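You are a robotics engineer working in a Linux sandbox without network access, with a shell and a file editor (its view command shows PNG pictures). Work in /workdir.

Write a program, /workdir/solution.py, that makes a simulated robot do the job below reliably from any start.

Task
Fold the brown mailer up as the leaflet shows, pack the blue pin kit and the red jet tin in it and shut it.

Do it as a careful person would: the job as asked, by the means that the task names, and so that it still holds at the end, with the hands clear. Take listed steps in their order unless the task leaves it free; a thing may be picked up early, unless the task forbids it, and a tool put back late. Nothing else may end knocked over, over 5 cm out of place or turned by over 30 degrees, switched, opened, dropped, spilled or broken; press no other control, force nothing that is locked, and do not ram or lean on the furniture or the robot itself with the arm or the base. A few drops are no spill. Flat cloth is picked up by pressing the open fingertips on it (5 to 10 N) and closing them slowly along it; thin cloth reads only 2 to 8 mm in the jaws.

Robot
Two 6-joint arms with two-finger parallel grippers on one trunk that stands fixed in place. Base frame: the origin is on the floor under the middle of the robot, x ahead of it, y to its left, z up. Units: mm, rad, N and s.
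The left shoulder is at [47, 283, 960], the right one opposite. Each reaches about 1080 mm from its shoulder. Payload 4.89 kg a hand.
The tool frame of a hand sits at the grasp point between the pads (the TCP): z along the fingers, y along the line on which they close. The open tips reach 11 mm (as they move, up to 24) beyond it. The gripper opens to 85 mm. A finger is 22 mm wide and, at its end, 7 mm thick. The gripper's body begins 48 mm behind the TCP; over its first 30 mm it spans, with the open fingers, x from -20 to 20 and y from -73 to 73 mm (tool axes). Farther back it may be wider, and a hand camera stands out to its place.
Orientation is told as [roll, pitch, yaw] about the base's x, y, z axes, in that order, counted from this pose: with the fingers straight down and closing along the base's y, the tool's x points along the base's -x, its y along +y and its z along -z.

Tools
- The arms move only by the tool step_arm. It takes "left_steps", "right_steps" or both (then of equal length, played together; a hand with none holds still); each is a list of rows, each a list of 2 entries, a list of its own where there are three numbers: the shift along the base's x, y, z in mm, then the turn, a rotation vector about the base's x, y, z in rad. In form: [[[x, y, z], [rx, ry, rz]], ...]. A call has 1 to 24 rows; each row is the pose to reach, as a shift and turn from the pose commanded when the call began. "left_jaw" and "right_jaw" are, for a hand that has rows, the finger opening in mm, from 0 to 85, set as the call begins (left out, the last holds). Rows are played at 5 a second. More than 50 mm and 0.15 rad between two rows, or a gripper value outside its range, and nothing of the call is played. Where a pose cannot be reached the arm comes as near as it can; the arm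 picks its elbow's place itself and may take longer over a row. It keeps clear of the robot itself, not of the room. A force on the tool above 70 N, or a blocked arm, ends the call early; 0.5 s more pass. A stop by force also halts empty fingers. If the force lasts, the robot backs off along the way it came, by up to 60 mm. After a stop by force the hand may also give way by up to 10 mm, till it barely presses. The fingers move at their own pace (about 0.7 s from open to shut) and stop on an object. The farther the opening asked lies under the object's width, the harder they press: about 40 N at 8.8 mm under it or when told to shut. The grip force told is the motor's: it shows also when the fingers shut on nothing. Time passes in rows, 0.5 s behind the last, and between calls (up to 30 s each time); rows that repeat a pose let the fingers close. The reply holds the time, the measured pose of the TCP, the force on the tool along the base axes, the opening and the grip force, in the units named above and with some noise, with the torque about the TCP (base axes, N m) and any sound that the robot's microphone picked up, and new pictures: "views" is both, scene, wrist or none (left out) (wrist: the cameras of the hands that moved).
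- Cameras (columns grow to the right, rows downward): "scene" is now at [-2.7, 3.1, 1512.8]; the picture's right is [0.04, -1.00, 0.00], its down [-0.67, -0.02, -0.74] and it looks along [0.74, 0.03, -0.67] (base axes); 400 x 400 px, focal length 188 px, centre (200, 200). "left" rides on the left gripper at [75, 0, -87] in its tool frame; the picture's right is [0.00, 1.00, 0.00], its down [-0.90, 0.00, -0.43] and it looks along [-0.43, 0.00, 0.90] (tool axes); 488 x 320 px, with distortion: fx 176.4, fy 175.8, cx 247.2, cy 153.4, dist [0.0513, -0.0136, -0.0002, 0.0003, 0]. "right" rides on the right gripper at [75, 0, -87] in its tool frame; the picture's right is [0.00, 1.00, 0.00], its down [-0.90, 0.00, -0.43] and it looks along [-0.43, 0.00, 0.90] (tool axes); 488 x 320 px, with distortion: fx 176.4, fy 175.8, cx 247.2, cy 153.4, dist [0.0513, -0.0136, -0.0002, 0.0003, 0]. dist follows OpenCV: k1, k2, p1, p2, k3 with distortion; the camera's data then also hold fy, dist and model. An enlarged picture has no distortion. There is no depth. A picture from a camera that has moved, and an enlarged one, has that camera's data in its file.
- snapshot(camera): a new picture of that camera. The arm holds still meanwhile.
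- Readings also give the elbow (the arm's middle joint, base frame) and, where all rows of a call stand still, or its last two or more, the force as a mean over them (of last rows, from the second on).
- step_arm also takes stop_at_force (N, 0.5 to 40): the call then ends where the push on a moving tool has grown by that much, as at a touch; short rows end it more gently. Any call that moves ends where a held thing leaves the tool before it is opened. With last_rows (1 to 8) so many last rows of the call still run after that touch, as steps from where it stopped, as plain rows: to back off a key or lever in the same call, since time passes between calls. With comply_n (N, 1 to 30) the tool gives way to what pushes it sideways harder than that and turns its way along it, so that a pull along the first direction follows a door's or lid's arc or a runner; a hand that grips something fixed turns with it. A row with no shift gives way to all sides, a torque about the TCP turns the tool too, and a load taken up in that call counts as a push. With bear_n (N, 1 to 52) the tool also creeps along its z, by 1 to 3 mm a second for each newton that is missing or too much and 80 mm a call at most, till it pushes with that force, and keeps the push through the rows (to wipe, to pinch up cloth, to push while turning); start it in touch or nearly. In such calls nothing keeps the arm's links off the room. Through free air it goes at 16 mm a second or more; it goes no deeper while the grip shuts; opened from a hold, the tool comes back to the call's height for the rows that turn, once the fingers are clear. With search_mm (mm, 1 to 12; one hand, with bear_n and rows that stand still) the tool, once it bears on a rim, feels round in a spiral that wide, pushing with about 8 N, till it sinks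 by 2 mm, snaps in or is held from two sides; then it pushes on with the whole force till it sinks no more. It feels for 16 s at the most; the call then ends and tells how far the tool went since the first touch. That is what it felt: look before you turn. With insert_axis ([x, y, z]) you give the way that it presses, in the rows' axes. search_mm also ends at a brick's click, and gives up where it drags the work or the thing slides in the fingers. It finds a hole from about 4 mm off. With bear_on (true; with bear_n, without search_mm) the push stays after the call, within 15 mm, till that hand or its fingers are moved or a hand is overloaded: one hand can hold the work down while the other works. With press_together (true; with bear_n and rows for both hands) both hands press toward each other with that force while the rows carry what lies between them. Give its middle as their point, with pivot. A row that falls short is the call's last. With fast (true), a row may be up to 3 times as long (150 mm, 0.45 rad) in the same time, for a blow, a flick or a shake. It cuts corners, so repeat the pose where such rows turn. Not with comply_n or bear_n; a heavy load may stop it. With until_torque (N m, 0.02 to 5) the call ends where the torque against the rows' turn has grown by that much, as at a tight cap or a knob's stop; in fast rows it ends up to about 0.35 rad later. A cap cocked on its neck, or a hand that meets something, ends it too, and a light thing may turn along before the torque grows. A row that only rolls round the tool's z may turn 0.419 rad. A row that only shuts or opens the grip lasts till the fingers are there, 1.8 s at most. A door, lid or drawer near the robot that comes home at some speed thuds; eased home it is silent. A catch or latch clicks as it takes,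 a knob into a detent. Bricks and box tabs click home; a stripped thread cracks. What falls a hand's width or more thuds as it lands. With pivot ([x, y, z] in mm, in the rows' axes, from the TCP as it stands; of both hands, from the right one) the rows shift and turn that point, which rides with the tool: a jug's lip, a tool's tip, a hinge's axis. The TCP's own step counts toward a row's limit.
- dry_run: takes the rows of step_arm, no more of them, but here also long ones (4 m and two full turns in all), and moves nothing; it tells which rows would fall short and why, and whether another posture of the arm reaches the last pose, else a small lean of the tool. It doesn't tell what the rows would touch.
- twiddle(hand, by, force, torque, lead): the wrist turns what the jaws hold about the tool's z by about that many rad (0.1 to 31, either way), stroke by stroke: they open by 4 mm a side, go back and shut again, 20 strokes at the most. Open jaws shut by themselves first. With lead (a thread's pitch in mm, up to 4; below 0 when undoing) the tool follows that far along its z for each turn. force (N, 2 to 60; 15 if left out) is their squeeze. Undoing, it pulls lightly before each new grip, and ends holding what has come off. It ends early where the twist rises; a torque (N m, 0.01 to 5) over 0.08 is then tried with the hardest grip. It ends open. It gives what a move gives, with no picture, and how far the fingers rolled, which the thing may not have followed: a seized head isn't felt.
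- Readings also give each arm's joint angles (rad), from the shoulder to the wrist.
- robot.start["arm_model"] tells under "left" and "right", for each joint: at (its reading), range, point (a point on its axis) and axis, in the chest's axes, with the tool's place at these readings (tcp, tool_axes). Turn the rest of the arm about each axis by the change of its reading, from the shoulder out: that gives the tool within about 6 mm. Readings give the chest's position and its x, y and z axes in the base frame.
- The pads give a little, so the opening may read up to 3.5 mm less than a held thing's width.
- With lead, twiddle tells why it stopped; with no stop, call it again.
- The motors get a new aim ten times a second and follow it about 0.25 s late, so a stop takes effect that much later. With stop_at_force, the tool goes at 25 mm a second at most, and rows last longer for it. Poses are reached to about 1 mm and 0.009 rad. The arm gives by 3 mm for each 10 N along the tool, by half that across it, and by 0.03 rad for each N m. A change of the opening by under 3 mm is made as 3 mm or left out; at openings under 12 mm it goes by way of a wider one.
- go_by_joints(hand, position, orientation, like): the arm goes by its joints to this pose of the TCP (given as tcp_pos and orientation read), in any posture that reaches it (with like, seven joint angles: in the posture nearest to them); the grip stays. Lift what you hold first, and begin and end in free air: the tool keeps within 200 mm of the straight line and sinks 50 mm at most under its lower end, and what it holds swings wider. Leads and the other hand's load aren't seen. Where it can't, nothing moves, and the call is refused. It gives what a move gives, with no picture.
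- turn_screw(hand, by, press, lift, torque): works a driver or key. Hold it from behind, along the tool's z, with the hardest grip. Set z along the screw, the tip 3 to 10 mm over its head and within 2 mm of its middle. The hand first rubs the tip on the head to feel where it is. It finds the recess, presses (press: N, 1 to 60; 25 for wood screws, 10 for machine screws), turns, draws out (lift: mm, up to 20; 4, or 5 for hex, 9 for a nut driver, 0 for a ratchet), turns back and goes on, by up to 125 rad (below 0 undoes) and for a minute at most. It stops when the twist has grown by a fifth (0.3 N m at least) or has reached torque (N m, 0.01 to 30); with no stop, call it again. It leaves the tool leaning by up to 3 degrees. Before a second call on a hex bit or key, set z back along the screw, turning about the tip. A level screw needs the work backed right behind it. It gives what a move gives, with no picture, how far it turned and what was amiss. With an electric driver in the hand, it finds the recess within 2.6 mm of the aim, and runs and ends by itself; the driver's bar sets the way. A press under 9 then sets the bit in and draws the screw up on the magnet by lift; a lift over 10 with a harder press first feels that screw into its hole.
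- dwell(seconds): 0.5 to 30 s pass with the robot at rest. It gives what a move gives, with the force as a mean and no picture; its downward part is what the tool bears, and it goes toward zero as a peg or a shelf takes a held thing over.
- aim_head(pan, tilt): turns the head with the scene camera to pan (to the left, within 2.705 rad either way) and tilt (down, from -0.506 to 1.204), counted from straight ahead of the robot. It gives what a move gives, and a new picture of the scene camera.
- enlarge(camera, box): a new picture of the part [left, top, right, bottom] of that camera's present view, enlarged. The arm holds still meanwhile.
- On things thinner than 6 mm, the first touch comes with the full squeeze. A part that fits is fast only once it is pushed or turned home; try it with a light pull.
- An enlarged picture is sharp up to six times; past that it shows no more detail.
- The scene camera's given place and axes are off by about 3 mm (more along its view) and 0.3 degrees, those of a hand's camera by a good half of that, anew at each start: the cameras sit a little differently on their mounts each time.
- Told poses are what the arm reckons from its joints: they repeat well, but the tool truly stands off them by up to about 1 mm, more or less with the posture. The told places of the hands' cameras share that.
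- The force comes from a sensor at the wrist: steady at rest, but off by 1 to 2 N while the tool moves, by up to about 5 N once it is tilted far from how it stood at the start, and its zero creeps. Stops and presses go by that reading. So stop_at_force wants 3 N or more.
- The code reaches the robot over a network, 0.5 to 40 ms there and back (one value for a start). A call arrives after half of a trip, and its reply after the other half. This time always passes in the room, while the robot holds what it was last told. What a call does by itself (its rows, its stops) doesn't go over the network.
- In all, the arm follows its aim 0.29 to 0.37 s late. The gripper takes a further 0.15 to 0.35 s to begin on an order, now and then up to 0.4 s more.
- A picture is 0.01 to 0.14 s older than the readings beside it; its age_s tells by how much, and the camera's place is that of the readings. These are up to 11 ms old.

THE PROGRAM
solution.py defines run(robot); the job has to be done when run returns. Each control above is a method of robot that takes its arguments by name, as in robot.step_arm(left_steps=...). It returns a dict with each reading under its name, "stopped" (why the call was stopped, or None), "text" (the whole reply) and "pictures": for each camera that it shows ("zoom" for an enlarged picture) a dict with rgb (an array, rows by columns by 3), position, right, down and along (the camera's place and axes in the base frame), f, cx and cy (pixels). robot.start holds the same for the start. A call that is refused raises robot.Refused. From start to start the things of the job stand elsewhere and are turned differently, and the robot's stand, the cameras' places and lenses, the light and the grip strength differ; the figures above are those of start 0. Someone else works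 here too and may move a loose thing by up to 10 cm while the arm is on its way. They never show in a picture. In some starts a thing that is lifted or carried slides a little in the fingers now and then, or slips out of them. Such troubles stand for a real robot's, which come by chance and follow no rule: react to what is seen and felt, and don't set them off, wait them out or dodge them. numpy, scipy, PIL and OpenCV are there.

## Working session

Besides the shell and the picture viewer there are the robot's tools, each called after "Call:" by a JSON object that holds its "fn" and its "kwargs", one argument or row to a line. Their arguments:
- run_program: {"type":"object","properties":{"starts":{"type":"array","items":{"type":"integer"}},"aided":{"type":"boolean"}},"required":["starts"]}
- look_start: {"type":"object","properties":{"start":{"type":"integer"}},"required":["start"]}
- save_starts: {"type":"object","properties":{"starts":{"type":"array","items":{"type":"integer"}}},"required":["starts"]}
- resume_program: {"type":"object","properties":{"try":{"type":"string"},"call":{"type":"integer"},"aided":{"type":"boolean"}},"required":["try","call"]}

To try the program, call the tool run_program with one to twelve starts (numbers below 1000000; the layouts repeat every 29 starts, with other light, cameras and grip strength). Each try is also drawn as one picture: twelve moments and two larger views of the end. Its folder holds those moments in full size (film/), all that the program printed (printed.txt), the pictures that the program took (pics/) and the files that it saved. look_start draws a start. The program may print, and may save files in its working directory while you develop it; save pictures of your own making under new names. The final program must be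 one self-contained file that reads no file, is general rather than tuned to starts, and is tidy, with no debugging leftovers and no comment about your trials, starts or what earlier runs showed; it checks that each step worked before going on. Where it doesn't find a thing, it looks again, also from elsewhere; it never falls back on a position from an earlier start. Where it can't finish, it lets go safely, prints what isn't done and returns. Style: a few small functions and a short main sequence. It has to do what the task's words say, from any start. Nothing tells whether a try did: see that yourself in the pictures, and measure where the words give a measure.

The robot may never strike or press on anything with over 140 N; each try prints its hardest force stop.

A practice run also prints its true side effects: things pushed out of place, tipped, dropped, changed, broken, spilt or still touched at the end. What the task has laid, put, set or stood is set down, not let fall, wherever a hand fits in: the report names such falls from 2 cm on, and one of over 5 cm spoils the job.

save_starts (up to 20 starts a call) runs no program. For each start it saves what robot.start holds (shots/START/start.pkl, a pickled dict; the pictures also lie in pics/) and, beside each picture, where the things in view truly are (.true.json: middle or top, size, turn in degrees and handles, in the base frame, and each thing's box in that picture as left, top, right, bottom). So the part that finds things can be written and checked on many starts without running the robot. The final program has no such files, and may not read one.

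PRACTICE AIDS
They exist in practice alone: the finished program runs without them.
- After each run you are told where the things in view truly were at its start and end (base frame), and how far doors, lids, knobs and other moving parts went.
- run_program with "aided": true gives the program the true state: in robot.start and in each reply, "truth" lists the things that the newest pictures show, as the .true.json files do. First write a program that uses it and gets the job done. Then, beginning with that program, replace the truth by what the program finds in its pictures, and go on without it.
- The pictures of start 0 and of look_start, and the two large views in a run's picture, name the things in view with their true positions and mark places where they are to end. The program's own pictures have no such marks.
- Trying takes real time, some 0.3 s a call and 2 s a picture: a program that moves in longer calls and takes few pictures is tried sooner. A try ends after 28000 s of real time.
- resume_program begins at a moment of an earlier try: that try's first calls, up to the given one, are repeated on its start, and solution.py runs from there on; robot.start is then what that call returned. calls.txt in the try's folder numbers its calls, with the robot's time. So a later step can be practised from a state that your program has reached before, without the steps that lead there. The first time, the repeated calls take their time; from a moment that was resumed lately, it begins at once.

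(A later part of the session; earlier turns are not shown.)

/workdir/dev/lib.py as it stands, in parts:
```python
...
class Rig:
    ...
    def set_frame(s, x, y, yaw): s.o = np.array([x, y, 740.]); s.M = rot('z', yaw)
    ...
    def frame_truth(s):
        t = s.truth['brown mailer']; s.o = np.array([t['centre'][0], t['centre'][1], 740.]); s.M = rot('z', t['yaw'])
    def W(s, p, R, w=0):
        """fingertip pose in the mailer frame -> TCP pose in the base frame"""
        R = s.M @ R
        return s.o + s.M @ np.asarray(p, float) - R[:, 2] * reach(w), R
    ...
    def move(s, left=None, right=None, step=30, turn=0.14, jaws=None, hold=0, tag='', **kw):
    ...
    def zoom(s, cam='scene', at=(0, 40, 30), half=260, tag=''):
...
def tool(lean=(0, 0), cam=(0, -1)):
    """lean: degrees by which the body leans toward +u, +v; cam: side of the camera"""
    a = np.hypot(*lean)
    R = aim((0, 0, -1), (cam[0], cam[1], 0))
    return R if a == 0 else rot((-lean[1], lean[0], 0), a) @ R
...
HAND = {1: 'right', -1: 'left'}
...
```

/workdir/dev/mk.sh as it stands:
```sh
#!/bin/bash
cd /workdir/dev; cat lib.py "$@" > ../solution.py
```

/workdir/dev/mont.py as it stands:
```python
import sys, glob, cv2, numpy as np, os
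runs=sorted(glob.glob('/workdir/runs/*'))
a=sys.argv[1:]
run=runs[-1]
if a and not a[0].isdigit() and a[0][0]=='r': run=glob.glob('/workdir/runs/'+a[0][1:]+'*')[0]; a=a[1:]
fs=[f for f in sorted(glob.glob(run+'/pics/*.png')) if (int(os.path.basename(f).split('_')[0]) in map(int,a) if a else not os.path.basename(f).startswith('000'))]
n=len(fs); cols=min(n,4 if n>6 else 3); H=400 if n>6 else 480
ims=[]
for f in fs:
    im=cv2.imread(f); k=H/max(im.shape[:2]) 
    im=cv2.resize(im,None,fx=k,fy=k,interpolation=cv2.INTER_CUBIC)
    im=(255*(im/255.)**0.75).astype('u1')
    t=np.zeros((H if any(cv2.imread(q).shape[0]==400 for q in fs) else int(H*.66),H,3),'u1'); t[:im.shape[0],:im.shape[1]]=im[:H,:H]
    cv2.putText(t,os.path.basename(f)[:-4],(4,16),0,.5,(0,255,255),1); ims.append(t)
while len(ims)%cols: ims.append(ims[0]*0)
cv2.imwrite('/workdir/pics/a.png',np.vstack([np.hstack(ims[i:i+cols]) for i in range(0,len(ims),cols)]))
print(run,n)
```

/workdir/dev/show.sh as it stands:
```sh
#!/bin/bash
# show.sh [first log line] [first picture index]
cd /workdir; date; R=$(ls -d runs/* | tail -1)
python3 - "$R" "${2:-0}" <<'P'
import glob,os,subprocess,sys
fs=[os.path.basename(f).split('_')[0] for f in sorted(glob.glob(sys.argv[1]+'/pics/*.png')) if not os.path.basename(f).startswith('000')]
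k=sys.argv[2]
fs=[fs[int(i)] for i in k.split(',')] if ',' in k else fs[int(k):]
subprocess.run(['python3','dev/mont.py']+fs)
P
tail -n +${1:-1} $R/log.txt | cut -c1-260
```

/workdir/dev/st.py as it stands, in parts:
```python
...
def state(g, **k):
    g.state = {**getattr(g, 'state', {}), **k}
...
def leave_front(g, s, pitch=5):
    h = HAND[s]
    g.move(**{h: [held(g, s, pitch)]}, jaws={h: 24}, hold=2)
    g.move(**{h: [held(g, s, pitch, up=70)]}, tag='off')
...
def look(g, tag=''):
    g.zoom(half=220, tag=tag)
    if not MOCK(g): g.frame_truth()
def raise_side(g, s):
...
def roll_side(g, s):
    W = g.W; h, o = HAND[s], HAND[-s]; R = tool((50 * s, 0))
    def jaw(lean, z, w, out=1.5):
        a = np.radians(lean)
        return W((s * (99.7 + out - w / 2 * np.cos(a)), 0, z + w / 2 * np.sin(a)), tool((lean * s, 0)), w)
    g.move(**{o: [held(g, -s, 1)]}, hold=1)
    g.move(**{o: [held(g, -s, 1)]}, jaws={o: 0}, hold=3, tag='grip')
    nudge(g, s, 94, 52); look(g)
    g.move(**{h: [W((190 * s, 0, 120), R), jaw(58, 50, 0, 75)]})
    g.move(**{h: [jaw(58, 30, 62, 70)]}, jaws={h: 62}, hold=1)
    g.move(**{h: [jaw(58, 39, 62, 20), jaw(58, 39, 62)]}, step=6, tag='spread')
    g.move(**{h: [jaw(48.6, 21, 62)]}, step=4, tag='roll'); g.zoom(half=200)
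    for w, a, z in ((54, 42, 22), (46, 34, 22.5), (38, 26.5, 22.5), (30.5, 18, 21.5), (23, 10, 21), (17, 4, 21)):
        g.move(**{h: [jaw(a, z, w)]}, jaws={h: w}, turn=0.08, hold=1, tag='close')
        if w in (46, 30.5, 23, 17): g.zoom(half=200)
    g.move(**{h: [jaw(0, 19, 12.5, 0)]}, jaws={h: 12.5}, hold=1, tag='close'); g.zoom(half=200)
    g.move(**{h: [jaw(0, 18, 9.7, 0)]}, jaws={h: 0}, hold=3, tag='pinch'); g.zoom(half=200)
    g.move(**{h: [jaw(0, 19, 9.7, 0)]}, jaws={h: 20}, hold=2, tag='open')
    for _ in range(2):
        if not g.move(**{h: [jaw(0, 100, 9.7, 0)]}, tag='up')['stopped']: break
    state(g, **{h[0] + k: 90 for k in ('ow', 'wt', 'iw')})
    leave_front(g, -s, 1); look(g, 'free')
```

```bash
cd /workdir; dev/show.sh 8 -9,-8,-7,-6,-5,-4,-3,-2,-1
```

```text
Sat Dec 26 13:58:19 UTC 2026
/workdir/runs/023_start2 9
9 nudge t194 lF[-0.5,-1.5,0.2] r[66.3,27.0,186.9] w0 F[1.4,-0.2,0.5] 
10 PIC  bw=92 fw=92 lbe=84 lfe=89 l=14 rbe=85 rfe=89 ([1.0,-1.0,3.0],-91.0,2)
11  t197 lF[-0.5,-0.6,0.1] r[190.0,40.2,190.6] w0 F[2.0,-0.9,0.1] 
12 PIC  bw=86 fw=91 lbe=84 lfe=89 l=2 rbe=85 rfe=89 ([1.0,-1.0,2.0],-91.0,0)
13  t199 lF[-0.2,-1.1,0.2] r[255.4,-0.7,30.7] w0 F[2.0,-0.3,0.5] 
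14 tip t201 l[-41.3,-56.9,42.8] w3 F[-0.3,-0.6,1.6] rF[2.0,-0.5,0.7] 
15 under t203 lF[-0.3,-0.4,1.9] r[210.2,-0.2,8.3] w0 F[1.5,-0.9,0.1] 
16 PIC  bw=84 fw=90 lbe=84 lfe=89 low=10 l=2 rbe=85 rfe=89 ([-1.0,-1.0,19.0],-91.0,10)
17 level t204 l[-34.8,-57.0,32.6] w3 F[-0.3,-0.6,1.7] r[209.6,0.2,19.8] w0 F[1.2,-1.4,-0.7]  
18 PIC  bw=84 fw=90 lbe=84 lfe=89 l=2 rbe=85 rfe=89 riw=6 row=13 rwt=7 ([1.0,0.0,3.0],-91.0,1)
19 flap up t208 lF[-0.8,-0.3,0.7] r[115.2,-0.1,113.2] w0 F[2.4,-0.9,0.5] 
20 PIC  bw=84 fw=90 lbe=84 lfe=89 rbe=88 rfe=89 riw=5 row=79 rwt=6 ([1.0,0.0,2.0],-91.0,0)
21 crease t211 lF[-1.3,-0.6,-0.6] r[51.2,-0.2,65.2] w0 F[1.8,-0.6,3.1] 
22 PIC  bw=84 fw=90 lbe=84 lfe=89 l=2 rbe=90 rfe=90 riw=12 row=90 rwt=84 ([0.0,0.0,2.0],-91.0,0)
23 back t214 lF[-0.1,-0.2,1.0] r[190.6,-0.1,140.3] w0 F[1.0,-1.2,0.4] 
24 let go t215 l[-35.8,-56.8,32.7] w20 F[-0.2,-0.3,1.0] rF[0.9,-0.9,0.2] 
25 PIC  bw=83 fw=86 lbe=84 lfe=89 l=2 rfe=89 rwt=41 ([0.0,0.0,1.0],-91.0,0)
26  t216 l[-34.9,-57.8,32.6] w20 F[-0.6,-0.6,0.4] rF[0.6,-1.1,0.4] 
27 grip t218 l[-34.9,-57.8,32.7] w3 F[-0.8,-0.8,0.4] rF[0.8,-1.1,0.2] 
28  t221 lF[-0.6,-0.6,0.5] r[66.7,151.6,162.5] w0 F[1.9,-0.8,0.1] 
29 nudge t224 lF[-0.1,-0.8,0.5] r[66.3,61.9,190.8] w0 F[1.6,0.1,0.4] 
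30 PIC  bw=90 fw=89 lbe=84 lfe=89 l=3 rfe=89 ([0.0,-1.0,2.0],-91.0,0)
31  t227 lF[0.0,-1.0,0.8] r[189.9,40.0,190.5] w0 F[1.2,-0.4,0.7] 
32 PIC  bw=84 fw=89 lbe=84 lfe=89 l=2 rbe=85 rfe=89 ([0.0,-1.0,2.0],-91.0,0)
33 PIC  bw=84 fw=89 lbe=84 lfe=89 l=2 rbe=85 rfe=89 ([0.0,-1.0,2.0],-91.0,0)
34  t229 lF[0.3,-1.0,1.1] r[174.9,-0.4,50.3] w0 F[2.0,-0.6,0.7] 
35  t231 lF[-0.2,-1.3,0.4] r[153.9,0.1,56.4] w62 F[2.6,-0.8,0.7] 
36 spread t234 lF[0.0,-1.1,0.1] r[85.3,-0.1,65.6] w62 F[2.6,-0.6,0.4] 
37 roll t236 lF[0.3,-1.5,0.5] r[81.4,0.1,45.3] w62 F[1.6,0.0,2.3] 
38 PIC  bw=83 fw=89 lbe=84 lfe=89 l=2 rbe=89 rfe=89 riw=8 row=86 rwt=82 ([0.0,0.0,2.0],-91.0,0)
39 close t237 lF[0.1,-0.9,0.0] r[81.4,0.3,41.5] w53 F[1.4,0.3,4.0] 
40 close t238 lF[0.9,-1.3,0.2] r[82.8,0.2,36.0] w46 F[0.9,-0.9,2.7] 
41 PIC  bw=84 fw=89 lbe=84 lfe=89 l=2 rbe=90 rfe=89 riw=33 row=88 rwt=88 ([0.0,0.0,2.0],-91.0,0)
42 close t240 lF[0.7,-0.8,0.5] r[84.4,0.3,32.4] w37 F[-0.4,-0.0,3.2] 
43 close t241 lF[2.0,-0.3,0.5] r[86.8,-0.0,27.1] w31 F[-0.2,0.2,2.8] 
44 PIC  bw=84 fw=89 lbe=84 lfe=89 l=2 rbe=90 rfe=89 riw=60 row=89 rwt=90 ([0.0,0.0,2.0],-91.0,0)
45 close t242 lF[1.9,-1.1,0.3] r[90.4,-0.1,23.4] w23 F[-0.9,-0.0,1.6] 
46 PIC  bw=84 fw=89 lbe=84 lfe=89 l=2 rbe=90 rfe=89 riw=72 row=89 rwt=91 ([0.0,0.0,2.0],-91.0,0)
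47 close t243 lF[5.1,0.3,0.2] r[90.9,-0.1,24.4] w21 F[-5.6,-1.3,4.7] 
48 PIC  bw=84 fw=89 lbe=84 lfe=89 l=2 rbe=89 rfe=89 riw=73 row=89 rwt=90 ([1.0,0.0,1.0],-91.0,0)
49 close t244 lF[4.6,-0.4,0.5] r[91.1,-0.3,25.0] w21 F[-6.2,-3.4,11.0] 
50 PIC  bw=84 fw=89 lbe=84 lfe=89 l=2 rbe=89 rfe=89 riw=74 row=89 rwt=90 ([1.0,0.0,1.0],-91.0,0)
51 pinch t246 lF[5.2,-0.0,0.2] r[91.5,-0.3,25.0] w20 F[-8.7,-3.2,14.1] 
52 PIC  bw=84 fw=89 lbe=84 lfe=89 l=2 rbe=89 rfe=89 riw=76 row=89 rwt=89 ([1.0,0.0,2.0],-91.0,0)
53 open t248 lF[8.1,0.8,0.0] r[92.6,-0.6,20.6] w21 F[-7.5,-0.4,0.9] 
54 up t249 lF[-0.8,-0.1,1.8] r[95.3,-0.4,100.5] w20 F[0.6,0.7,0.3] 
55  t250 l[-35.1,-57.6,32.7] w24 F[-0.2,-0.0,0.0] rF[0.3,0.8,0.2] 
56 off t252 l[-35.2,-59.1,102.2] w24 F[0.1,-0.5,-0.4] rF[0.2,0.8,0.0] 
57 PIC free bw=82 fw=86 lbe=84 lfe=89 rbe=85 rfe=89 riw=44 row=50 rwt=52 ([-0.0,1.0,1.0],-91.0,0)
```

View /workdir/pics/a.png

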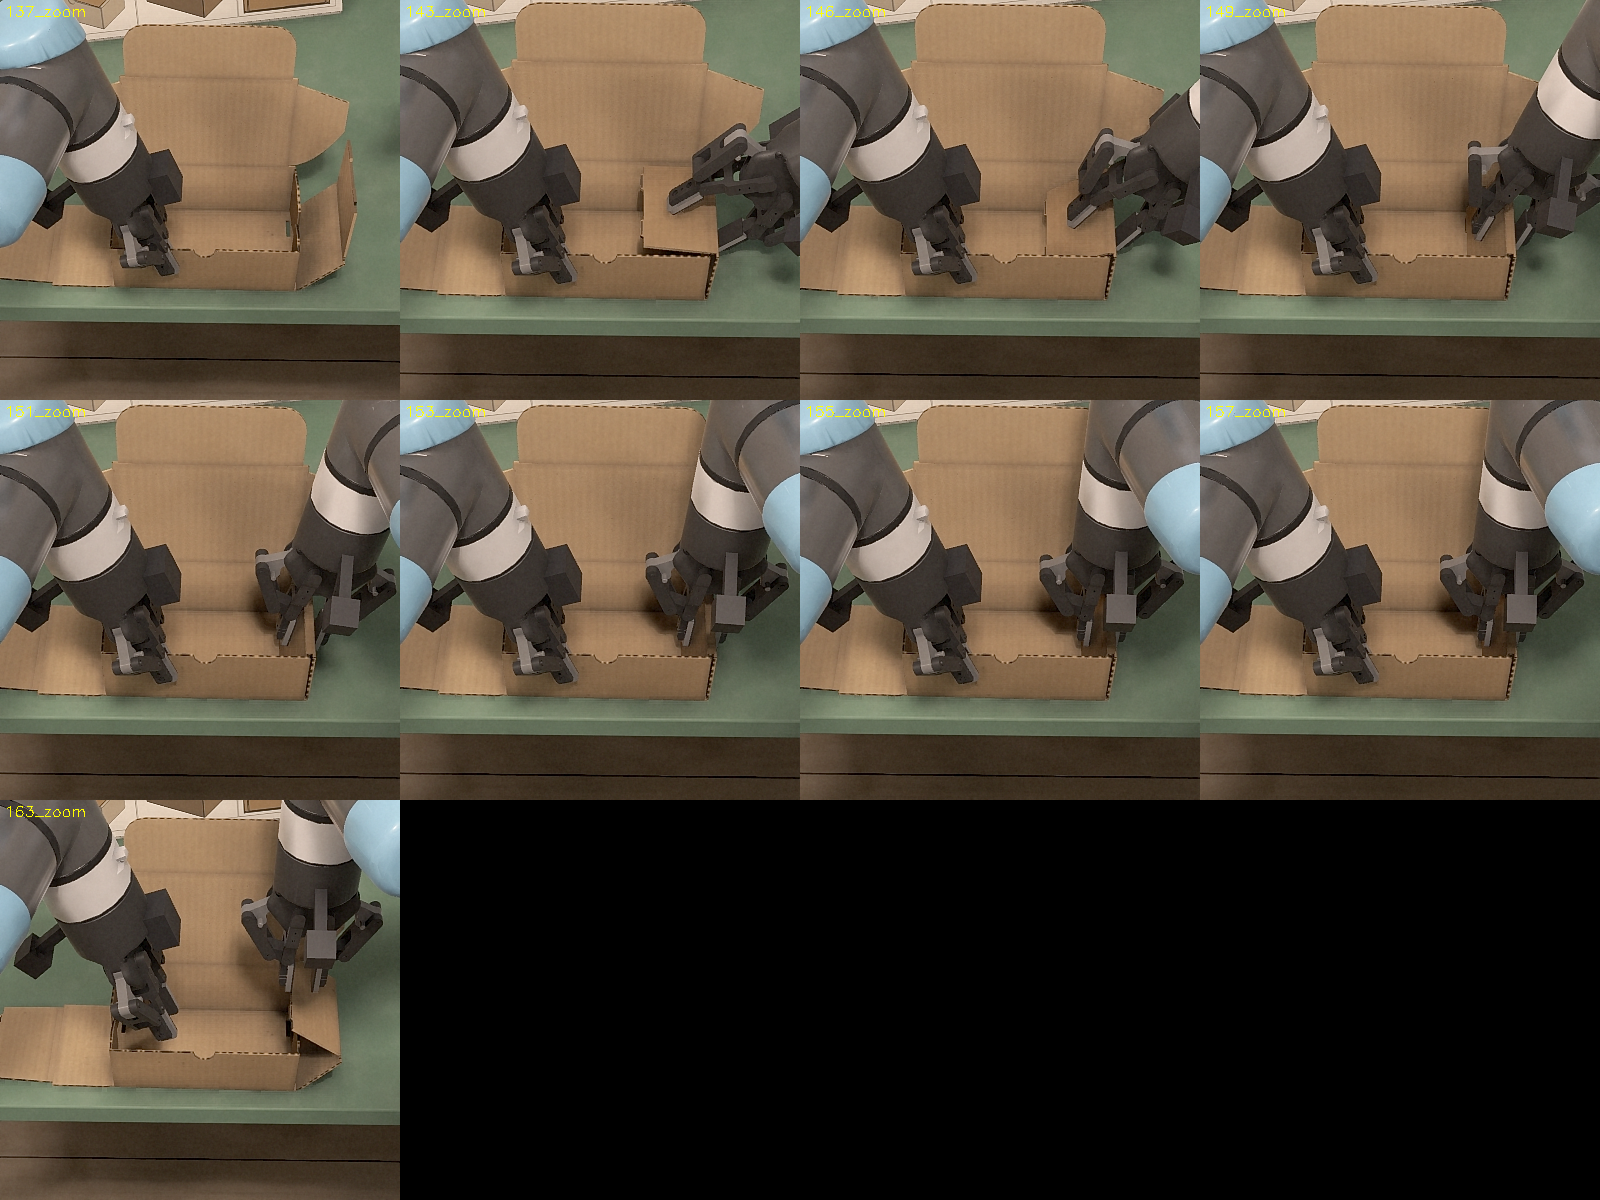

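```bash
cd /workdir/dev; sed -n '105,117p' ../runs/023_start2/calls.txt | tr '\n' ';'; cat > e7.py <<'P'
def run(robot):
    g = Rig(robot); g.set_frame(632, -1, -91); s = 1; h, o = 'right', 'left'; W = g.W
    g.zoom(); g.frame_truth()
    def jaw(lean, z, w, out=1.5):
        a = np.radians(lean)
        return W((s * (99.7 + out - w / 2 * np.cos(a)), 0, z + w / 2 * np.sin(a)), tool((lean * s, 0)), w)
    for w, a, z in ((40, 26, 19), (34, 15, 15), (29, 3, 11)):
        g.move(**{h: [jaw(a, z, w)]}, jaws={h: w}, turn=0.08, hold=1, tag='close'); g.zoom(half=200)
    g.move(**{h: [jaw(8, 11, 26, 0)]}, jaws={h: 20}, turn=0.05, hold=1, tag='shear'); g.zoom(half=200)
    g.move(**{h: [jaw(14, 11, 21, 0)]}, jaws={h: 16}, turn=0.05, hold=1, tag='shear'); g.zoom(half=200)
    g.move(**{h: [jaw(6, 11, 13, 0)]}, jaws={h: 12}, turn=0.05, hold=1, tag='back'); g.zoom(half=200)
    g.move(**{h: [jaw(0, 11, 9.7, 0)]}, jaws={h: 0}, hold=3, tag='pinch'); g.zoom(half=200)
    g.move(**{h: [jaw(0, 12, 9.7, 0)]}, jaws={h: 20}, hold=2, tag='open'); g.zoom(half=200)
    for _ in range(2):
        if not g.move(**{h: [jaw(0, 100, 9.7, 0)]}, tag='up')['stopped']: break
    look(g, 'free')
P
./mk.sh st.py e7.py
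```

```text
105 227.1 s step_arm;106 227.1 s enlarge;107 227.2 s enlarge;108 229.0 s step_arm;109 230.8 s step_arm;110 234.0 s step_arm;111 235.7 s step_arm;112 235.7 s enlarge;113 237.0 s step_arm;114 238.2 s step_arm;115 238.2 s enlarge;116 239.5 s step_arm;117 240.8 s step_arm;
```

Call:
{"fn": "resume_program", "kwargs": {
  "try": "runs/023_start2",
  "call": 115,
  "aided": true
}}

```text
start 2: the program ran to its end; ended at 251 s after 20 calls; force stops 0; side effects: spares box front is still touched; picture: runs/024_start2/film.png
truly, at the start (base frame, mm): brown mailer middle [708.0, 0.0, 741.0], turned -85.0 degrees; blue pin kit middle [789.0, 340.0, 749.0], turned -41.0 degrees; brown mailer inside top [712.0, 0.0, 743.0], turned -85.0 degrees; red jet tin middle [772.0, -315.0, 749.0], turned 118.0 degrees; brown mailer left inner wall middle [692.0, 199.0, 741.0], turned to 0.0 degrees (shut 90.0, open 0.0); brown mailer left wall top middle [695.0, 164.0, 741.0], turned to 0.0 degrees (shut 90.0, open 0.0); brown mailer left outer wall middle [698.0, 130.0, 741.0], turned to -0.0 degrees (shut 90.0, open 0.0); brown mailer left front ear middle [612.0, 113.0, 741.0], turned to -0.0 degrees (shut 90.0, open 0.0); brown mailer left back ear middle [785.0, 127.0, 741.0], turned to 0.0 degrees (shut 90.0, open 0.0); brown mailer left lid wing middle [874.0, 124.0, 741.0], turned to 0.0 degrees (shut 90.0, open 0.0); brown mailer right front ear middle [632.0, -127.0, 741.0], turned to -0.0 degrees (shut 90.0, open 0.0); brown mailer right inner wall middle [725.0, -198.0, 741.0], turned to 0.0 degrees (shut 90.0, open 0.0); brown mailer right wall top middle [722.0, -164.0, 741.0], turned to 0.0 degrees (shut 90.0, open 0.0);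 brown mailer right outer wall middle [719.0, -129.0, 741.0], turned to -0.0 degrees (shut 90.0, open 0.0); brown mailer front wall middle [621.0, -7.0, 741.0], turned to 0.0 degrees (shut 90.0, open 0.0); brown mailer back wall middle [796.0, 7.0, 741.0], turned to -0.0 degrees (shut 90.0, open 0.0)
truly, at the end (base frame, mm): brown mailer middle [632.0, -2.0, 742.0], turned -91.0 degrees; blue pin kit middle [789.0, 340.0, 749.0], turned -41.0 degrees; brown mailer inside top [636.0, -2.0, 743.0], turned -91.0 degrees; red jet tin middle [772.0, -315.0, 749.0], turned 118.0 degrees; brown mailer front wall middle [575.0, -1.0, 773.0], turned to 88.9 degrees (shut 90.0, open 0.0); brown mailer right wall top middle [631.0, -97.0, 805.0], turned to 78.1 degrees (shut 90.0, open 0.0); brown mailer left front ear middle [602.0, 94.0, 772.0], turned to 88.6 degrees (shut 90.0, open 0.0); brown mailer right lid wing middle [698.0, -113.0, 859.0], turned to 0.8 degrees (shut 90.0, open 0.0); brown mailer right inner wall middle [631.0, -93.0, 775.0], turned to 101.1 degrees (shut 90.0, open 0.0); brown mailer right outer wall middle [631.0, -100.0, 773.0], turned to 89.7 degrees (shut 90.0, open 0.0); brown mailer right front ear middle [599.0, -96.0, 772.0], turned to 89.5 degrees (shut 90.0, open 0.0); brown mailer right back ear middle [665.0, -97.0, 774.0], turned to 89.5 degrees (shut 90.0, open 0.0); brown mailer left back ear middle [669.0, 95.0, 774.0], turned to 84.0 degrees (shut 90.0, open 0.0); brown mailer lid middle [700.0, -3.0, 859.0], turned to 1.4 degrees (shut 90.0, open 0.0); brown mailer left outer wall middle [635.0, 128.0, 742.0], turned to 0.5 degrees (shut 90.0, open 0.0); brown mailer back wall middle [692.0, -3.0, 773.0], turned to 84.1 degrees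 (shut 90.0, open 0.0)
truly, parts that move: brown mailer left inner wall turns from 90 (shut) to 0 (open) degrees: 0 at the start, 0 to 0 on the way, 0 at the end; brown mailer left wall top turns from 90 (shut) to 0 (open) degrees: 0 at the start, 0 to 0.6 on the way, 0.5 at the end; brown mailer left outer wall turns from 90 (shut) to 0 (open) degrees: -0 at the start, -0 to 9.5 on the way, 0.5 at the end; brown mailer left front ear turns from 90 (shut) to 0 (open) degrees: -0 at the start, -0 to 88.8 on the way, 88.6 at the end; brown mailer left back ear turns from 90 (shut) to 0 (open) degrees: 0 at the start, 0 to 84.2 on the way, 84 at the end; brown mailer left lid wing turns from 90 (shut) to 0 (open) degrees: 0 at the start, 0 to 1.5 on the way, 1.3 at the end; brown mailer right front ear turns from 90 (shut) to 0 (open) degrees: -0 at the start, -0 to 90 on the way, 89.5 at the end; brown mailer right inner wall turns from 90 (shut) to 0 (open) degrees: 0 at the start, 0 to 102.5 on the way, 101.1 at the end
```

```bash
cd /workdir; dev/show.sh 1 -9,-8,-7,-6,-5,-4,-3,-2,-1
```

```text
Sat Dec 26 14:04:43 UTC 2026
/workdir/runs/024_start2 9
2 PIC  bw=84 fw=89 lbe=84 lfe=89 l=2 rbe=90 rfe=89 riw=33 row=88 rwt=88 ([1.0,0.0,2.0],-91.0,0)
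3 close t240 lF[1.0,-1.0,0.3] r[83.3,-0.6,28.2] w41 F[-0.1,0.4,2.5] 
4 PIC  bw=84 fw=89 lbe=84 lfe=89 l=2 rbe=89 rfe=89 riw=47 row=88 rwt=90 ([0.0,0.0,2.0],-91.0,0)
5 close t241 lF[0.6,-1.4,1.6] r[84.0,-0.9,19.4] w34 F[-0.2,-0.4,1.8] 
6 PIC  bw=84 fw=89 lbe=84 lfe=89 rbe=90 rfe=89 riw=60 row=89 rwt=91 ([0.0,0.0,2.0],-91.0,0)
7 close t242 lF[1.0,-1.0,1.5] r[86.0,-0.4,11.8] w29 F[-0.9,0.3,1.4] 
8 PIC  bw=84 fw=89 lbe=84 lfe=89 rbe=90 rfe=89 riw=68 row=89 rwt=91 ([0.0,0.0,2.0],-91.0,0)
9 shear t244 lF[-4.6,-2.1,1.2] r[87.9,-0.2,12.1] w21 F[4.3,1.0,0.1] 
10 PIC  bw=84 fw=89 lbe=84 lfe=89 rbe=89 rfe=89 riw=85 row=89 rwt=82 ([-1.0,-0.0,2.0],-91.0,0)
11 shear t245 lF[-1.0,-1.0,3.0] r[89.5,-0.5,12.9] w19 F[1.3,0.8,-0.3] 
12 PIC  bw=84 fw=89 lbe=84 lfe=89 rbe=89 rfe=90 riw=96 row=89 rwt=75 ([-1.0,-0.0,2.0],-91.0,0)
13 back t247 lF[1.4,-0.3,1.3] r[92.0,-0.2,13.5] w15 F[-2.2,-1.1,4.1] 
14 PIC  bw=84 fw=89 lbe=84 lfe=89 rbe=89 rfe=90 riw=102 row=90 rwt=72 ([0.0,0.0,1.0],-91.0,0)
15 pinch t249 lF[-0.7,0.6,0.8] r[94.4,-0.2,12.6] w9 F[0.5,-0.1,4.9] 
16 PIC  bw=84 fw=89 lbe=84 lfe=89 rbe=90 rfe=90 riw=102 row=90 rwt=78 ([-1.0,1.0,2.0],-91.0,0)
17 open t250 lF[-0.3,-0.1,1.1] r[94.7,-0.0,11.9] w20 F[0.3,0.6,-0.3] 
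18 PIC  bw=84 fw=89 lbe=84 lfe=89 rbe=90 rfe=90 riw=101 row=90 rwt=78 ([-0.0,1.0,2.0],-91.0,0)
19 up t251 lF[-0.4,0.3,0.6] r[94.5,-0.6,99.9] w20 F[-0.3,-0.0,0.2] 
20 PIC free bw=84 fw=89 lbe=84 lfe=89 rbe=90 rfe=90 riw=101 row=90 rwt=78 ([0.0,0.0,2.0],-91.0,0)
```

```bash
cd /workdir/dev; cat > e8.py <<'P'
def run(robot):
    g = Rig(robot); g.set_frame(632, -1, -91); s = 1; h, o = 'right', 'left'; W = g.W
    g.zoom(); g.frame_truth(); R = tool()
    g.move(right=[W((90, 0, 100), R)], jaws={h: 0}, hold=2)
    g.move(right=[W((90, 0, 75), R)])
    for z in (67, 65, 63, 61, 59):
        g.move(right=[W((90, 0, z), R)], step=2, hold=1, tag='press'); g.zoom(half=150)
    g.move(right=[W((90, 0, 100), R)]); look(g)
    R = tool((-35, 0), (0, -1))
    g.move(right=[W((20, 40, 150), tool((0,0),(-1,0)))], turn=0.1); g.zoom('right', half=100)
P
./mk.sh st.py e8.py; tail -n 2 ../runs/024_start2/calls.txt
```

```text
134 251.4 s step_arm
135 251.4 s enlarge
```

View /workdir/pics/a.png

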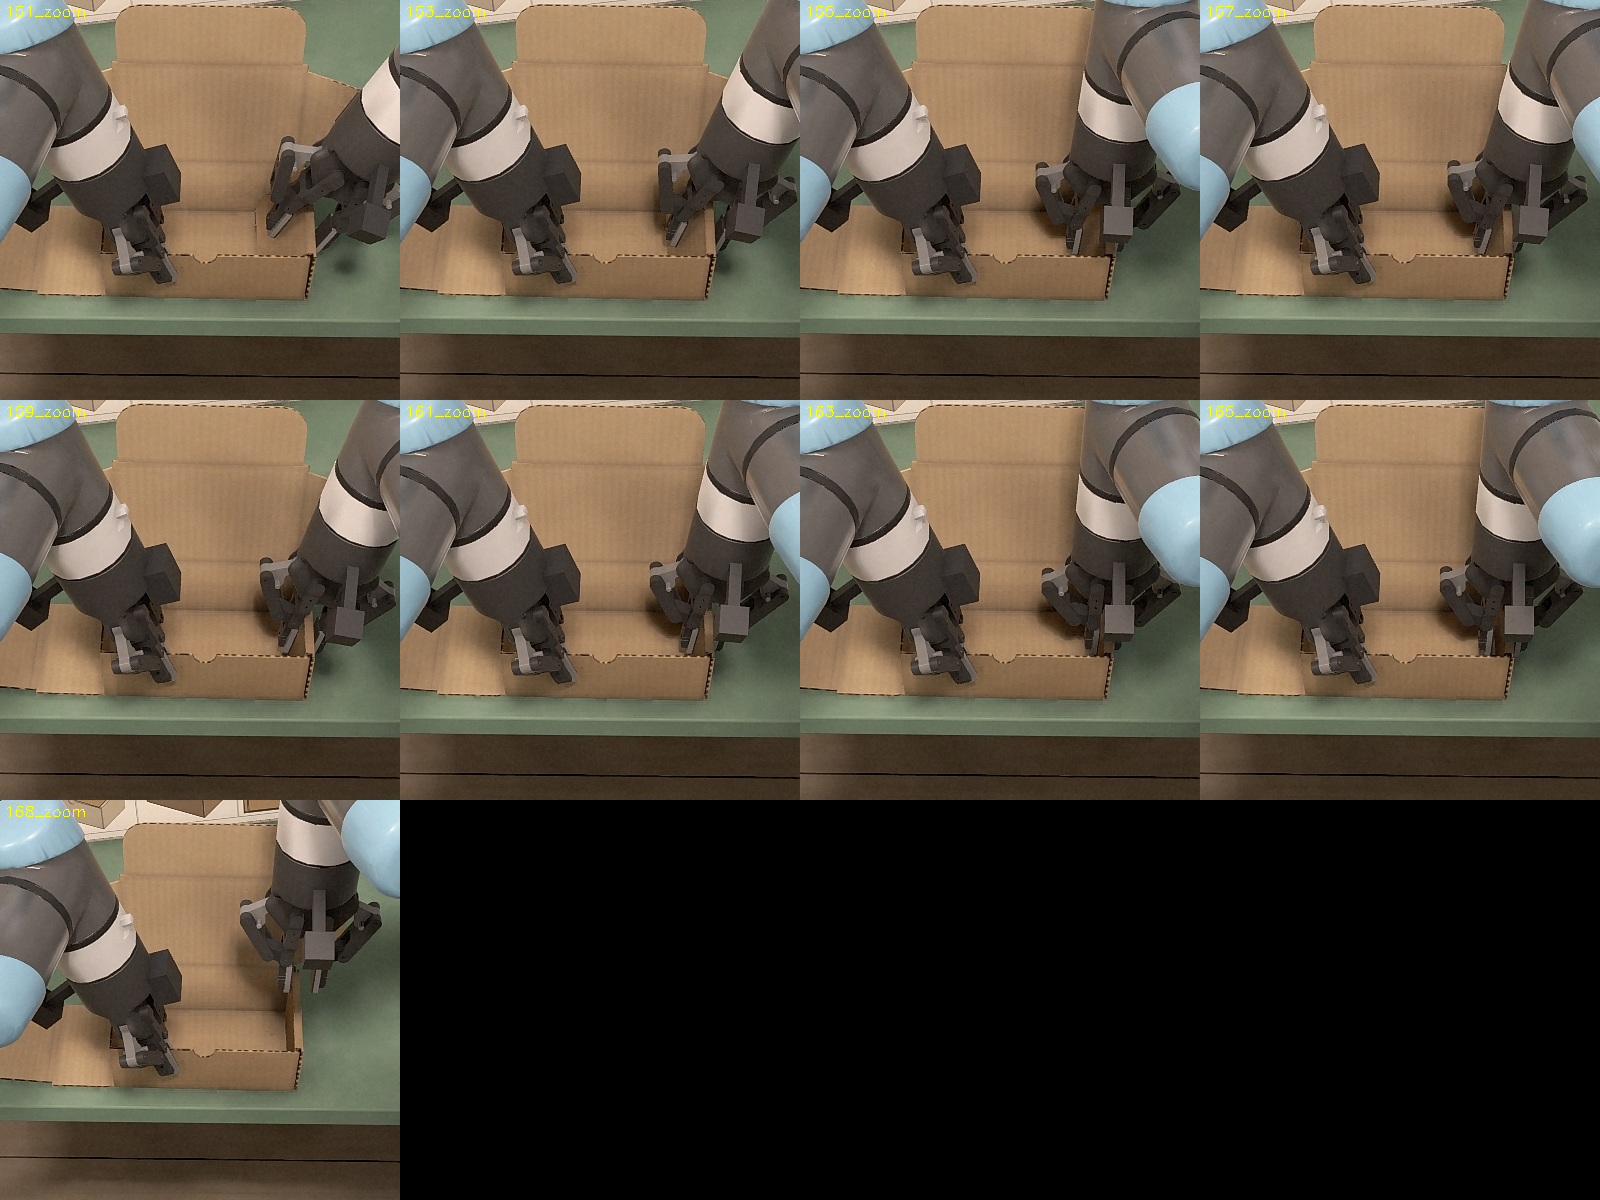

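```bash
cd /workdir/dev; python3 - <<'P'
s=open('st.py').read()
i=s.index("    for w, a, z in ((54, 42, 22), (46, 34, 22.5)")
s=s[:i]+'''    for w, a, z in ((54, 42, 22), (47, 34, 22), (40, 26, 19), (34, 15, 15), (29, 3, 11)):
        g.move(**{h: [jaw(a, z, w)]}, jaws={h: w}, turn=0.08, hold=1, tag='close')
    g.zoom(half=200)
    g.move(**{h: [jaw(9, 11, 23, 0)]}, jaws={h: 20}, turn=0.05, hold=1, tag='shear'); g.zoom(half=200)
    g.move(**{h: [jaw(6, 11, 14, 0)]}, jaws={h: 13}, turn=0.05, hold=1, tag='back'); g.zoom(half=200)
    g.move(**{h: [jaw(0, 11, 9.7, 0)]}, jaws={h: 0}, hold=3, tag='pinch'); g.zoom(half=200)
    g.move(**{h: [jaw(-5, 10, 9.7, 0)]}, turn=0.04, hold=1, tag='seat'); g.zoom(half=200)
    g.move(**{h: [jaw(0, 11, 9.7, 0)]}, turn=0.04, hold=1, tag='seat'); g.zoom(half=200)
    g.move(**{h: [jaw(0, 12, 9.7, 0)]}, jaws={h: 20}, hold=2, tag='open')
    for _ in range(2):
        if not g.move(**{h: [jaw(0, 90, 9.7, 0)]}, tag='up')['stopped']: break
    state(g, **{h[0] + k: 90 for k in ('ow', 'wt', 'iw')})
def seat(g, s):
    W = g.W; h = HAND[s]; R = tool()
    g.move(**{h: [W((90 * s, 0, 90), R)]}, jaws={h: 0}, hold=2)
    g.move(**{h: [W((90 * s, 0, 73), R)]})
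    for z in (66, 63, 60):
        g.move(**{h: [W((90 * s, 0, z), R)]}, step=2, hold=1, tag='press'); g.zoom(half=150)
    g.move(**{h: [W((90 * s, 0, 100), R)]})
    leave_front(g, -s, 1); look(g, 'free')
'''
open('st.py','w').write(s)
P
cat > e8.py <<'P'
def run(robot):
    g = Rig(robot); g.set_frame(632, -1, -91)
    g.zoom(); g.frame_truth()
    seat(g, 1); raise_side(g, -1); roll_side(g, -1); seat(g, -1)
P
./mk.sh st.py e8.py
```

```text
(no output)
```

Call:
{"fn": "resume_program", "kwargs": {
  "try": "runs/024_start2",
  "call": 135,
  "aided": true
}}

```text
start 2: the program ran to its end; ended at 337 s after 75 calls; force stops 0; side effects: none; picture: runs/025_start2/film.png
truly, at the start (base frame, mm): brown mailer middle [708.0, 0.0, 741.0], turned -85.0 degrees; blue pin kit middle [789.0, 340.0, 749.0], turned -41.0 degrees; brown mailer inside top [712.0, 0.0, 743.0], turned -85.0 degrees; red jet tin middle [772.0, -315.0, 749.0], turned 118.0 degrees; brown mailer left inner wall middle [692.0, 199.0, 741.0], turned to 0.0 degrees (shut 90.0, open 0.0); brown mailer left wall top middle [695.0, 164.0, 741.0], turned to 0.0 degrees (shut 90.0, open 0.0); brown mailer left outer wall middle [698.0, 130.0, 741.0], turned to -0.0 degrees (shut 90.0, open 0.0); brown mailer left front ear middle [612.0, 113.0, 741.0], turned to -0.0 degrees (shut 90.0, open 0.0); brown mailer left back ear middle [785.0, 127.0, 741.0], turned to 0.0 degrees (shut 90.0, open 0.0); brown mailer left lid wing middle [874.0, 124.0, 741.0], turned to 0.0 degrees (shut 90.0, open 0.0); brown mailer right front ear middle [632.0, -127.0, 741.0], turned to -0.0 degrees (shut 90.0, open 0.0); brown mailer right inner wall middle [725.0, -198.0, 741.0],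 turned to 0.0 degrees (shut 90.0, open 0.0); brown mailer right wall top middle [722.0, -164.0, 741.0], turned to 0.0 degrees (shut 90.0, open 0.0); brown mailer right outer wall middle [719.0, -129.0, 741.0], turned to -0.0 degrees (shut 90.0, open 0.0); brown mailer front wall middle [621.0, -7.0, 741.0], turned to 0.0 degrees (shut 90.0, open 0.0); brown mailer back wall middle [796.0, 7.0, 741.0], turned to -0.0 degrees (shut 90.0, open 0.0)
truly, at the end (base frame, mm): brown mailer middle [630.0, -1.0, 741.0], turned -91.0 degrees; blue pin kit middle [789.0, 340.0, 749.0], turned -41.0 degrees; brown mailer inside top [634.0, -1.0, 743.0], turned -91.0 degrees; brown mailer left wall top middle [631.0, 94.0, 805.0], turned to 83.8 degrees (shut 90.0, open 0.0); brown mailer left inner wall middle [631.0, 90.0, 774.0], turned to 95.5 degrees (shut 90.0, open 0.0); brown mailer left outer wall middle [631.0, 98.0, 773.0], turned to 89.6 degrees (shut 90.0, open 0.0); brown mailer left back ear middle [663.0, 94.0, 772.0], turned to 89.5 degrees (shut 90.0, open 0.0); brown mailer left front ear middle [599.0, 95.0, 772.0], turned to 89.5 degrees (shut 90.0, open 0.0); brown mailer right wall top middle [628.0, -96.0, 805.0], turned to 81.0 degrees (shut 90.0, open 0.0); brown mailer front wall middle [573.0, 0.0, 773.0], turned to 89.3 degrees (shut 90.0, open 0.0); brown mailer lid middle [686.0, -2.0, 859.0], turned to 1.3 degrees (shut 90.0, open 0.0); brown mailer right front ear middle [597.0, -96.0, 772.0], turned to 89.5 degrees (shut 90.0, open 0.0); brown mailer right inner wall middle [628.0, -92.0, 775.0], turned to 98.2 degrees (shut 90.0, open 0.0); brown mailer right outer wall middle [628.0, -99.0, 773.0], turned to 89.6 degrees (shut 90.0, open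 0.0); brown mailer tuck flap middle [685.0, -2.0, 942.0], turned to 1.0 degrees (shut 90.0, open 0.0); brown mailer right lid wing middle [685.0, -112.0, 860.0], turned to 0.7 degrees (shut 90.0, open 0.0)
truly, parts that move: brown mailer left inner wall turns from 90 (shut) to 0 (open) degrees: 0 at the start, 0 to 100.3 on the way, 95.5 at the end; brown mailer left wall top turns from 90 (shut) to 0 (open) degrees: 0 at the start, 0 to 98.8 on the way, 83.8 at the end; brown mailer left outer wall turns from 90 (shut) to 0 (open) degrees: -0 at the start, -0 to 90.4 on the way, 89.6 at the end; brown mailer left front ear turns from 90 (shut) to 0 (open) degrees: -0 at the start, -0 to 89.9 on the way, 89.5 at the end; brown mailer left back ear turns from 90 (shut) to 0 (open) degrees: 0 at the start, 0 to 90 on the way, 89.5 at the end; brown mailer left lid wing turns from 90 (shut) to 0 (open) degrees: 0 at the start, 0 to 1.3 on the way, 0.8 at the end; brown mailer right front ear turns from 90 (shut) to 0 (open) degrees: -0 at the start, -0 to 89.6 on the way, 89.5 at the end; brown mailer right inner wall turns from 90 (shut) to 0 (open) degrees: 0 at the start, 0 to 102.5 on the way, 98.2 at the end
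```

```bash
cd /workdir; dev/show.sh 1 4,5,6,8,-11,-7,-4,-1 | grep -v '^[0-9]*  t'
```

```text
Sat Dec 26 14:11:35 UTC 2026
/workdir/runs/025_start2 8
2 PIC  bw=84 fw=89 lbe=84 lfe=89 rfe=90 riw=101 row=90 rwt=78 ([1.0,0.0,2.0],-91.0,0)
5 press t255 lF[-0.6,0.5,0.5] r[89.6,0.2,67.0] w0 F[0.1,-0.2,2.4] 
6 PIC  bw=84 fw=89 lbe=84 lfe=89 rfe=90 riw=99 row=90 rwt=80 ([0.0,0.0,2.0],-91.0,0)
7 press t256 lF[-0.4,0.7,0.3] r[89.4,0.2,66.6] w0 F[0.6,-1.4,8.7]  heard: click,click
8 PIC  bw=88 fw=89 lbe=84 lfe=89 rfe=90 riw=99 row=90 rwt=80 ([0.0,0.0,2.0],-91.0,0)
9 press t258 lF[0.5,1.4,0.2] r[89.4,0.1,66.3] w0 F[-0.3,-2.7,13.7] 
10 PIC  bw=88 fw=89 lbe=84 lfe=89 rfe=90 riw=99 row=90 rwt=80 ([0.0,0.0,2.0],-91.0,0)
13 off t261 l[-34.4,-58.9,100.5] w24 F[0.1,-0.2,-0.5] rF[-0.1,0.7,-0.3] 
14 PIC free bw=88 fw=89 lbe=84 lfe=89 rfe=90 riw=98 row=90 rwt=81 ([0.0,0.0,1.0],-91.0,0)
16 over wall t265 l[-199.8,-0.2,129.6] w0 F[1.0,-1.1,1.2] r[35.8,-66.0,107.3] w40 F[0.3,0.3,0.4]  
17 down t267 lF[0.9,-1.1,1.5] r[35.3,-59.0,32.9] w40 F[0.0,0.0,0.1] 
18 grip t269 lF[1.1,-1.2,1.6] r[34.8,-59.0,31.3] w3 F[0.2,0.2,0.4] 
21 tip t274 lF[0.1,-0.2,1.8] r[40.5,-56.4,42.5] w3 F[0.7,-0.5,-0.2] 
22 under t275 l[-209.7,-0.3,7.8] w0 F[-0.1,-0.1,1.3] rF[0.5,-0.5,0.0] 
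23 PIC  bw=88 fw=90 lbe=84 lfe=89 rfe=90 riw=98 row=90 rwt=81 ([1.0,-1.0,20.0],-91.0,10)
24 level t277 l[-209.2,-0.2,18.6] w0 F[-0.9,-0.4,0.4] r[34.6,-56.5,32.1] w3 F[1.4,-0.3,0.1]  
25 PIC  bw=88 fw=90 lbe=84 lfe=89 liw=6 low=13 lwt=7 rfe=90 riw=98 row=90 rwt=81 ([-1.0,-1.0,3.0],-91.0,0)
26 flap up t280 l[-115.1,0.2,112.3] w0 F[-1.1,-0.4,0.4] rF[1.3,-0.3,0.2] 
27 PIC  bw=88 fw=90 lbe=88 lfe=89 liw=5 low=80 lwt=6 rfe=90 riw=98 row=90 rwt=81 ([-1.0,-1.0,2.0],-91.0,0)
28 crease t283 l[-51.0,0.1,63.7] w0 F[0.5,-0.8,3.1] rF[1.4,0.0,-0.8] 
29 PIC  fw=90 lbe=90 lfe=90 liw=11 low=90 lwt=85 rfe=90 riw=98 row=90 rwt=81 ([0.0,0.0,2.0],-91.0,0)
30 back t286 l[-189.3,-0.1,140.0] w0 F[0.1,-0.8,2.0] rF[1.1,-0.1,-0.2] 
31 let go t288 lF[0.1,-1.1,1.7] r[35.7,-55.2,31.5] w20 F[1.2,-0.1,0.0] 
32 PIC  bw=88 fw=90 lfe=89 low=47 lwt=41 rfe=90 riw=98 row=90 rwt=81 ([0.0,0.0,1.0],-91.0,0)
34 grip t291 lF[-0.1,-1.4,1.7] r[34.9,-57.3,31.4] w3 F[0.5,-0.2,0.2] 
36 nudge t296 l[-65.9,62.0,189.8] w0 F[-0.5,0.7,1.4] rF[0.4,-0.4,0.7] 
37 PIC  bw=89 fw=90 lbe=85 lfe=89 l=3 rfe=90 riw=98 row=90 rwt=81 ([0.0,-1.0,2.0],-91.0,1)
39 PIC  bw=89 fw=90 lbe=85 lfe=89 lwt=41 l=3 rfe=90 riw=98 row=90 rwt=81 ([0.0,-1.0,2.0],-91.0,1)
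40 PIC  bw=89 fw=90 lbe=85 lfe=89 lwt=41 l=3 rfe=90 riw=98 row=90 rwt=81 ([0.0,-1.0,2.0],-91.0,1)
43 spread t307 l[-85.1,0.2,65.0] w62 F[-0.5,-0.5,2.0] rF[1.0,-0.1,0.1] 
44 roll t309 l[-80.8,0.3,44.7] w63 F[0.6,-0.1,4.2] rF[0.7,-0.2,0.0] 
45 PIC  bw=89 fw=89 lbe=89 lfe=89 liw=8 low=88 lwt=81 rfe=90 riw=98 row=90 rwt=81 ([0.0,0.0,1.0],-91.0,0)
46 close t310 l[-81.4,-0.0,40.4] w54 F[-0.5,0.1,2.9] rF[0.3,-0.9,1.1] 
47 close t311 l[-81.8,0.5,36.2] w47 F[-1.2,-0.0,4.2] rF[0.5,-0.6,0.7] 
48 close t312 l[-83.2,0.1,28.2] w41 F[0.3,0.2,3.8] rF[-0.2,-0.1,0.3] 
49 close t314 l[-84.1,-0.2,19.4] w34 F[0.3,-0.4,2.7] rF[-0.6,0.6,0.1] 
50 close t315 l[-86.0,-0.1,11.9] w29 F[0.7,-1.1,0.7] rF[-0.5,0.4,0.3] 
51 PIC  bw=89 fw=89 lbe=89 lfe=89 liw=61 low=89 lwt=98 rfe=90 riw=98 row=90 rwt=81 ([0.0,0.0,2.0],-91.0,0)
52 shear t317 l[-88.4,-0.1,12.7] w22 F[-1.7,0.5,0.8] rF[2.8,-0.8,0.4] 
53 PIC  bw=89 fw=89 lbe=89 lfe=89 liw=80 low=89 lwt=86 rfe=90 riw=98 row=90 rwt=81 ([0.0,0.0,2.0],-91.0,0)
54 back t320 l[-91.9,-0.0,13.5] w18 F[2.6,-1.1,5.4] rF[-1.7,1.3,-0.2] 
55 PIC  bw=89 fw=89 lbe=89 lfe=90 liw=94 low=89 lwt=76 rfe=90 riw=98 row=90 rwt=81 ([-1.0,-0.0,1.0],-91.0,0)
56 pinch t322 l[-95.0,0.1,12.7] w9 F[-0.6,0.1,4.8] rF[2.1,-0.3,0.4]  heard: click,click
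57 PIC  bw=89 fw=89 lbe=90 lfe=90 liw=100 low=90 lwt=80 rfe=90 riw=98 row=90 rwt=81 ([0.0,0.0,2.0],-91.0,0)
58 seat t323 l[-94.7,1.0,12.5] w10 F[-2.8,0.2,5.7] rF[3.9,0.3,0.4] 
59 PIC  bw=89 fw=89 lbe=90 lfe=90 liw=99 low=90 lwt=82 rfe=90 riw=98 row=90 rwt=81 ([1.0,0.0,2.0],-91.0,0)
60 seat t325 l[-95.1,0.5,12.3] w9 F[-1.3,0.2,2.1] rF[2.6,-1.0,0.3] 
61 PIC  bw=89 fw=89 lbe=90 lfe=90 liw=99 low=90 lwt=81 rfe=90 riw=98 row=90 rwt=81 ([0.0,0.0,2.0],-91.0,0)
62 open t326 l[-95.1,0.3,11.5] w20 F[-0.3,-0.0,-0.4] rF[0.0,-0.1,-0.3] 
63 up t327 l[-95.1,-0.2,90.1] w20 F[-0.3,-0.0,-0.8] rF[0.1,-0.1,0.0] 
66 press t331 l[-89.7,0.4,66.4] w0 F[-0.0,0.6,0.5] rF[0.0,-0.4,0.2] 
67 PIC  fw=89 lbe=90 lfe=90 liw=98 low=90 lwt=82 rfe=90 riw=98 row=90 rwt=81 ([0.0,0.0,1.0],-91.0,0)
68 press t332 l[-89.5,0.2,65.8] w0 F[-0.5,-0.8,5.6] rF[0.3,0.1,-0.4] 
69 PIC  fw=89 lbe=90 lfe=90 liw=98 low=90 lwt=82 rfe=90 riw=98 row=90 rwt=81 ([0.0,0.0,1.0],-91.0,0)
70 press t333 l[-89.7,0.4,64.9] w0 F[-0.2,-2.3,12.2] rF[0.1,0.6,-0.4] 
71 PIC  fw=89 lbe=90 lfe=90 liw=96 low=90 lwt=84 rfe=90 riw=98 row=90 rwt=81 ([0.0,0.0,2.0],-91.0,0)
74 off t337 lF[-0.7,-0.1,-0.2] r[34.8,-58.0,101.6] w24 F[0.2,0.4,0.0] 
75 PIC free fw=89 lbe=90 lfe=90 liw=96 low=90 lwt=84 rfe=90 riw=98 row=90 rwt=81 ([0.0,0.0,1.0],-91.0,0)
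```

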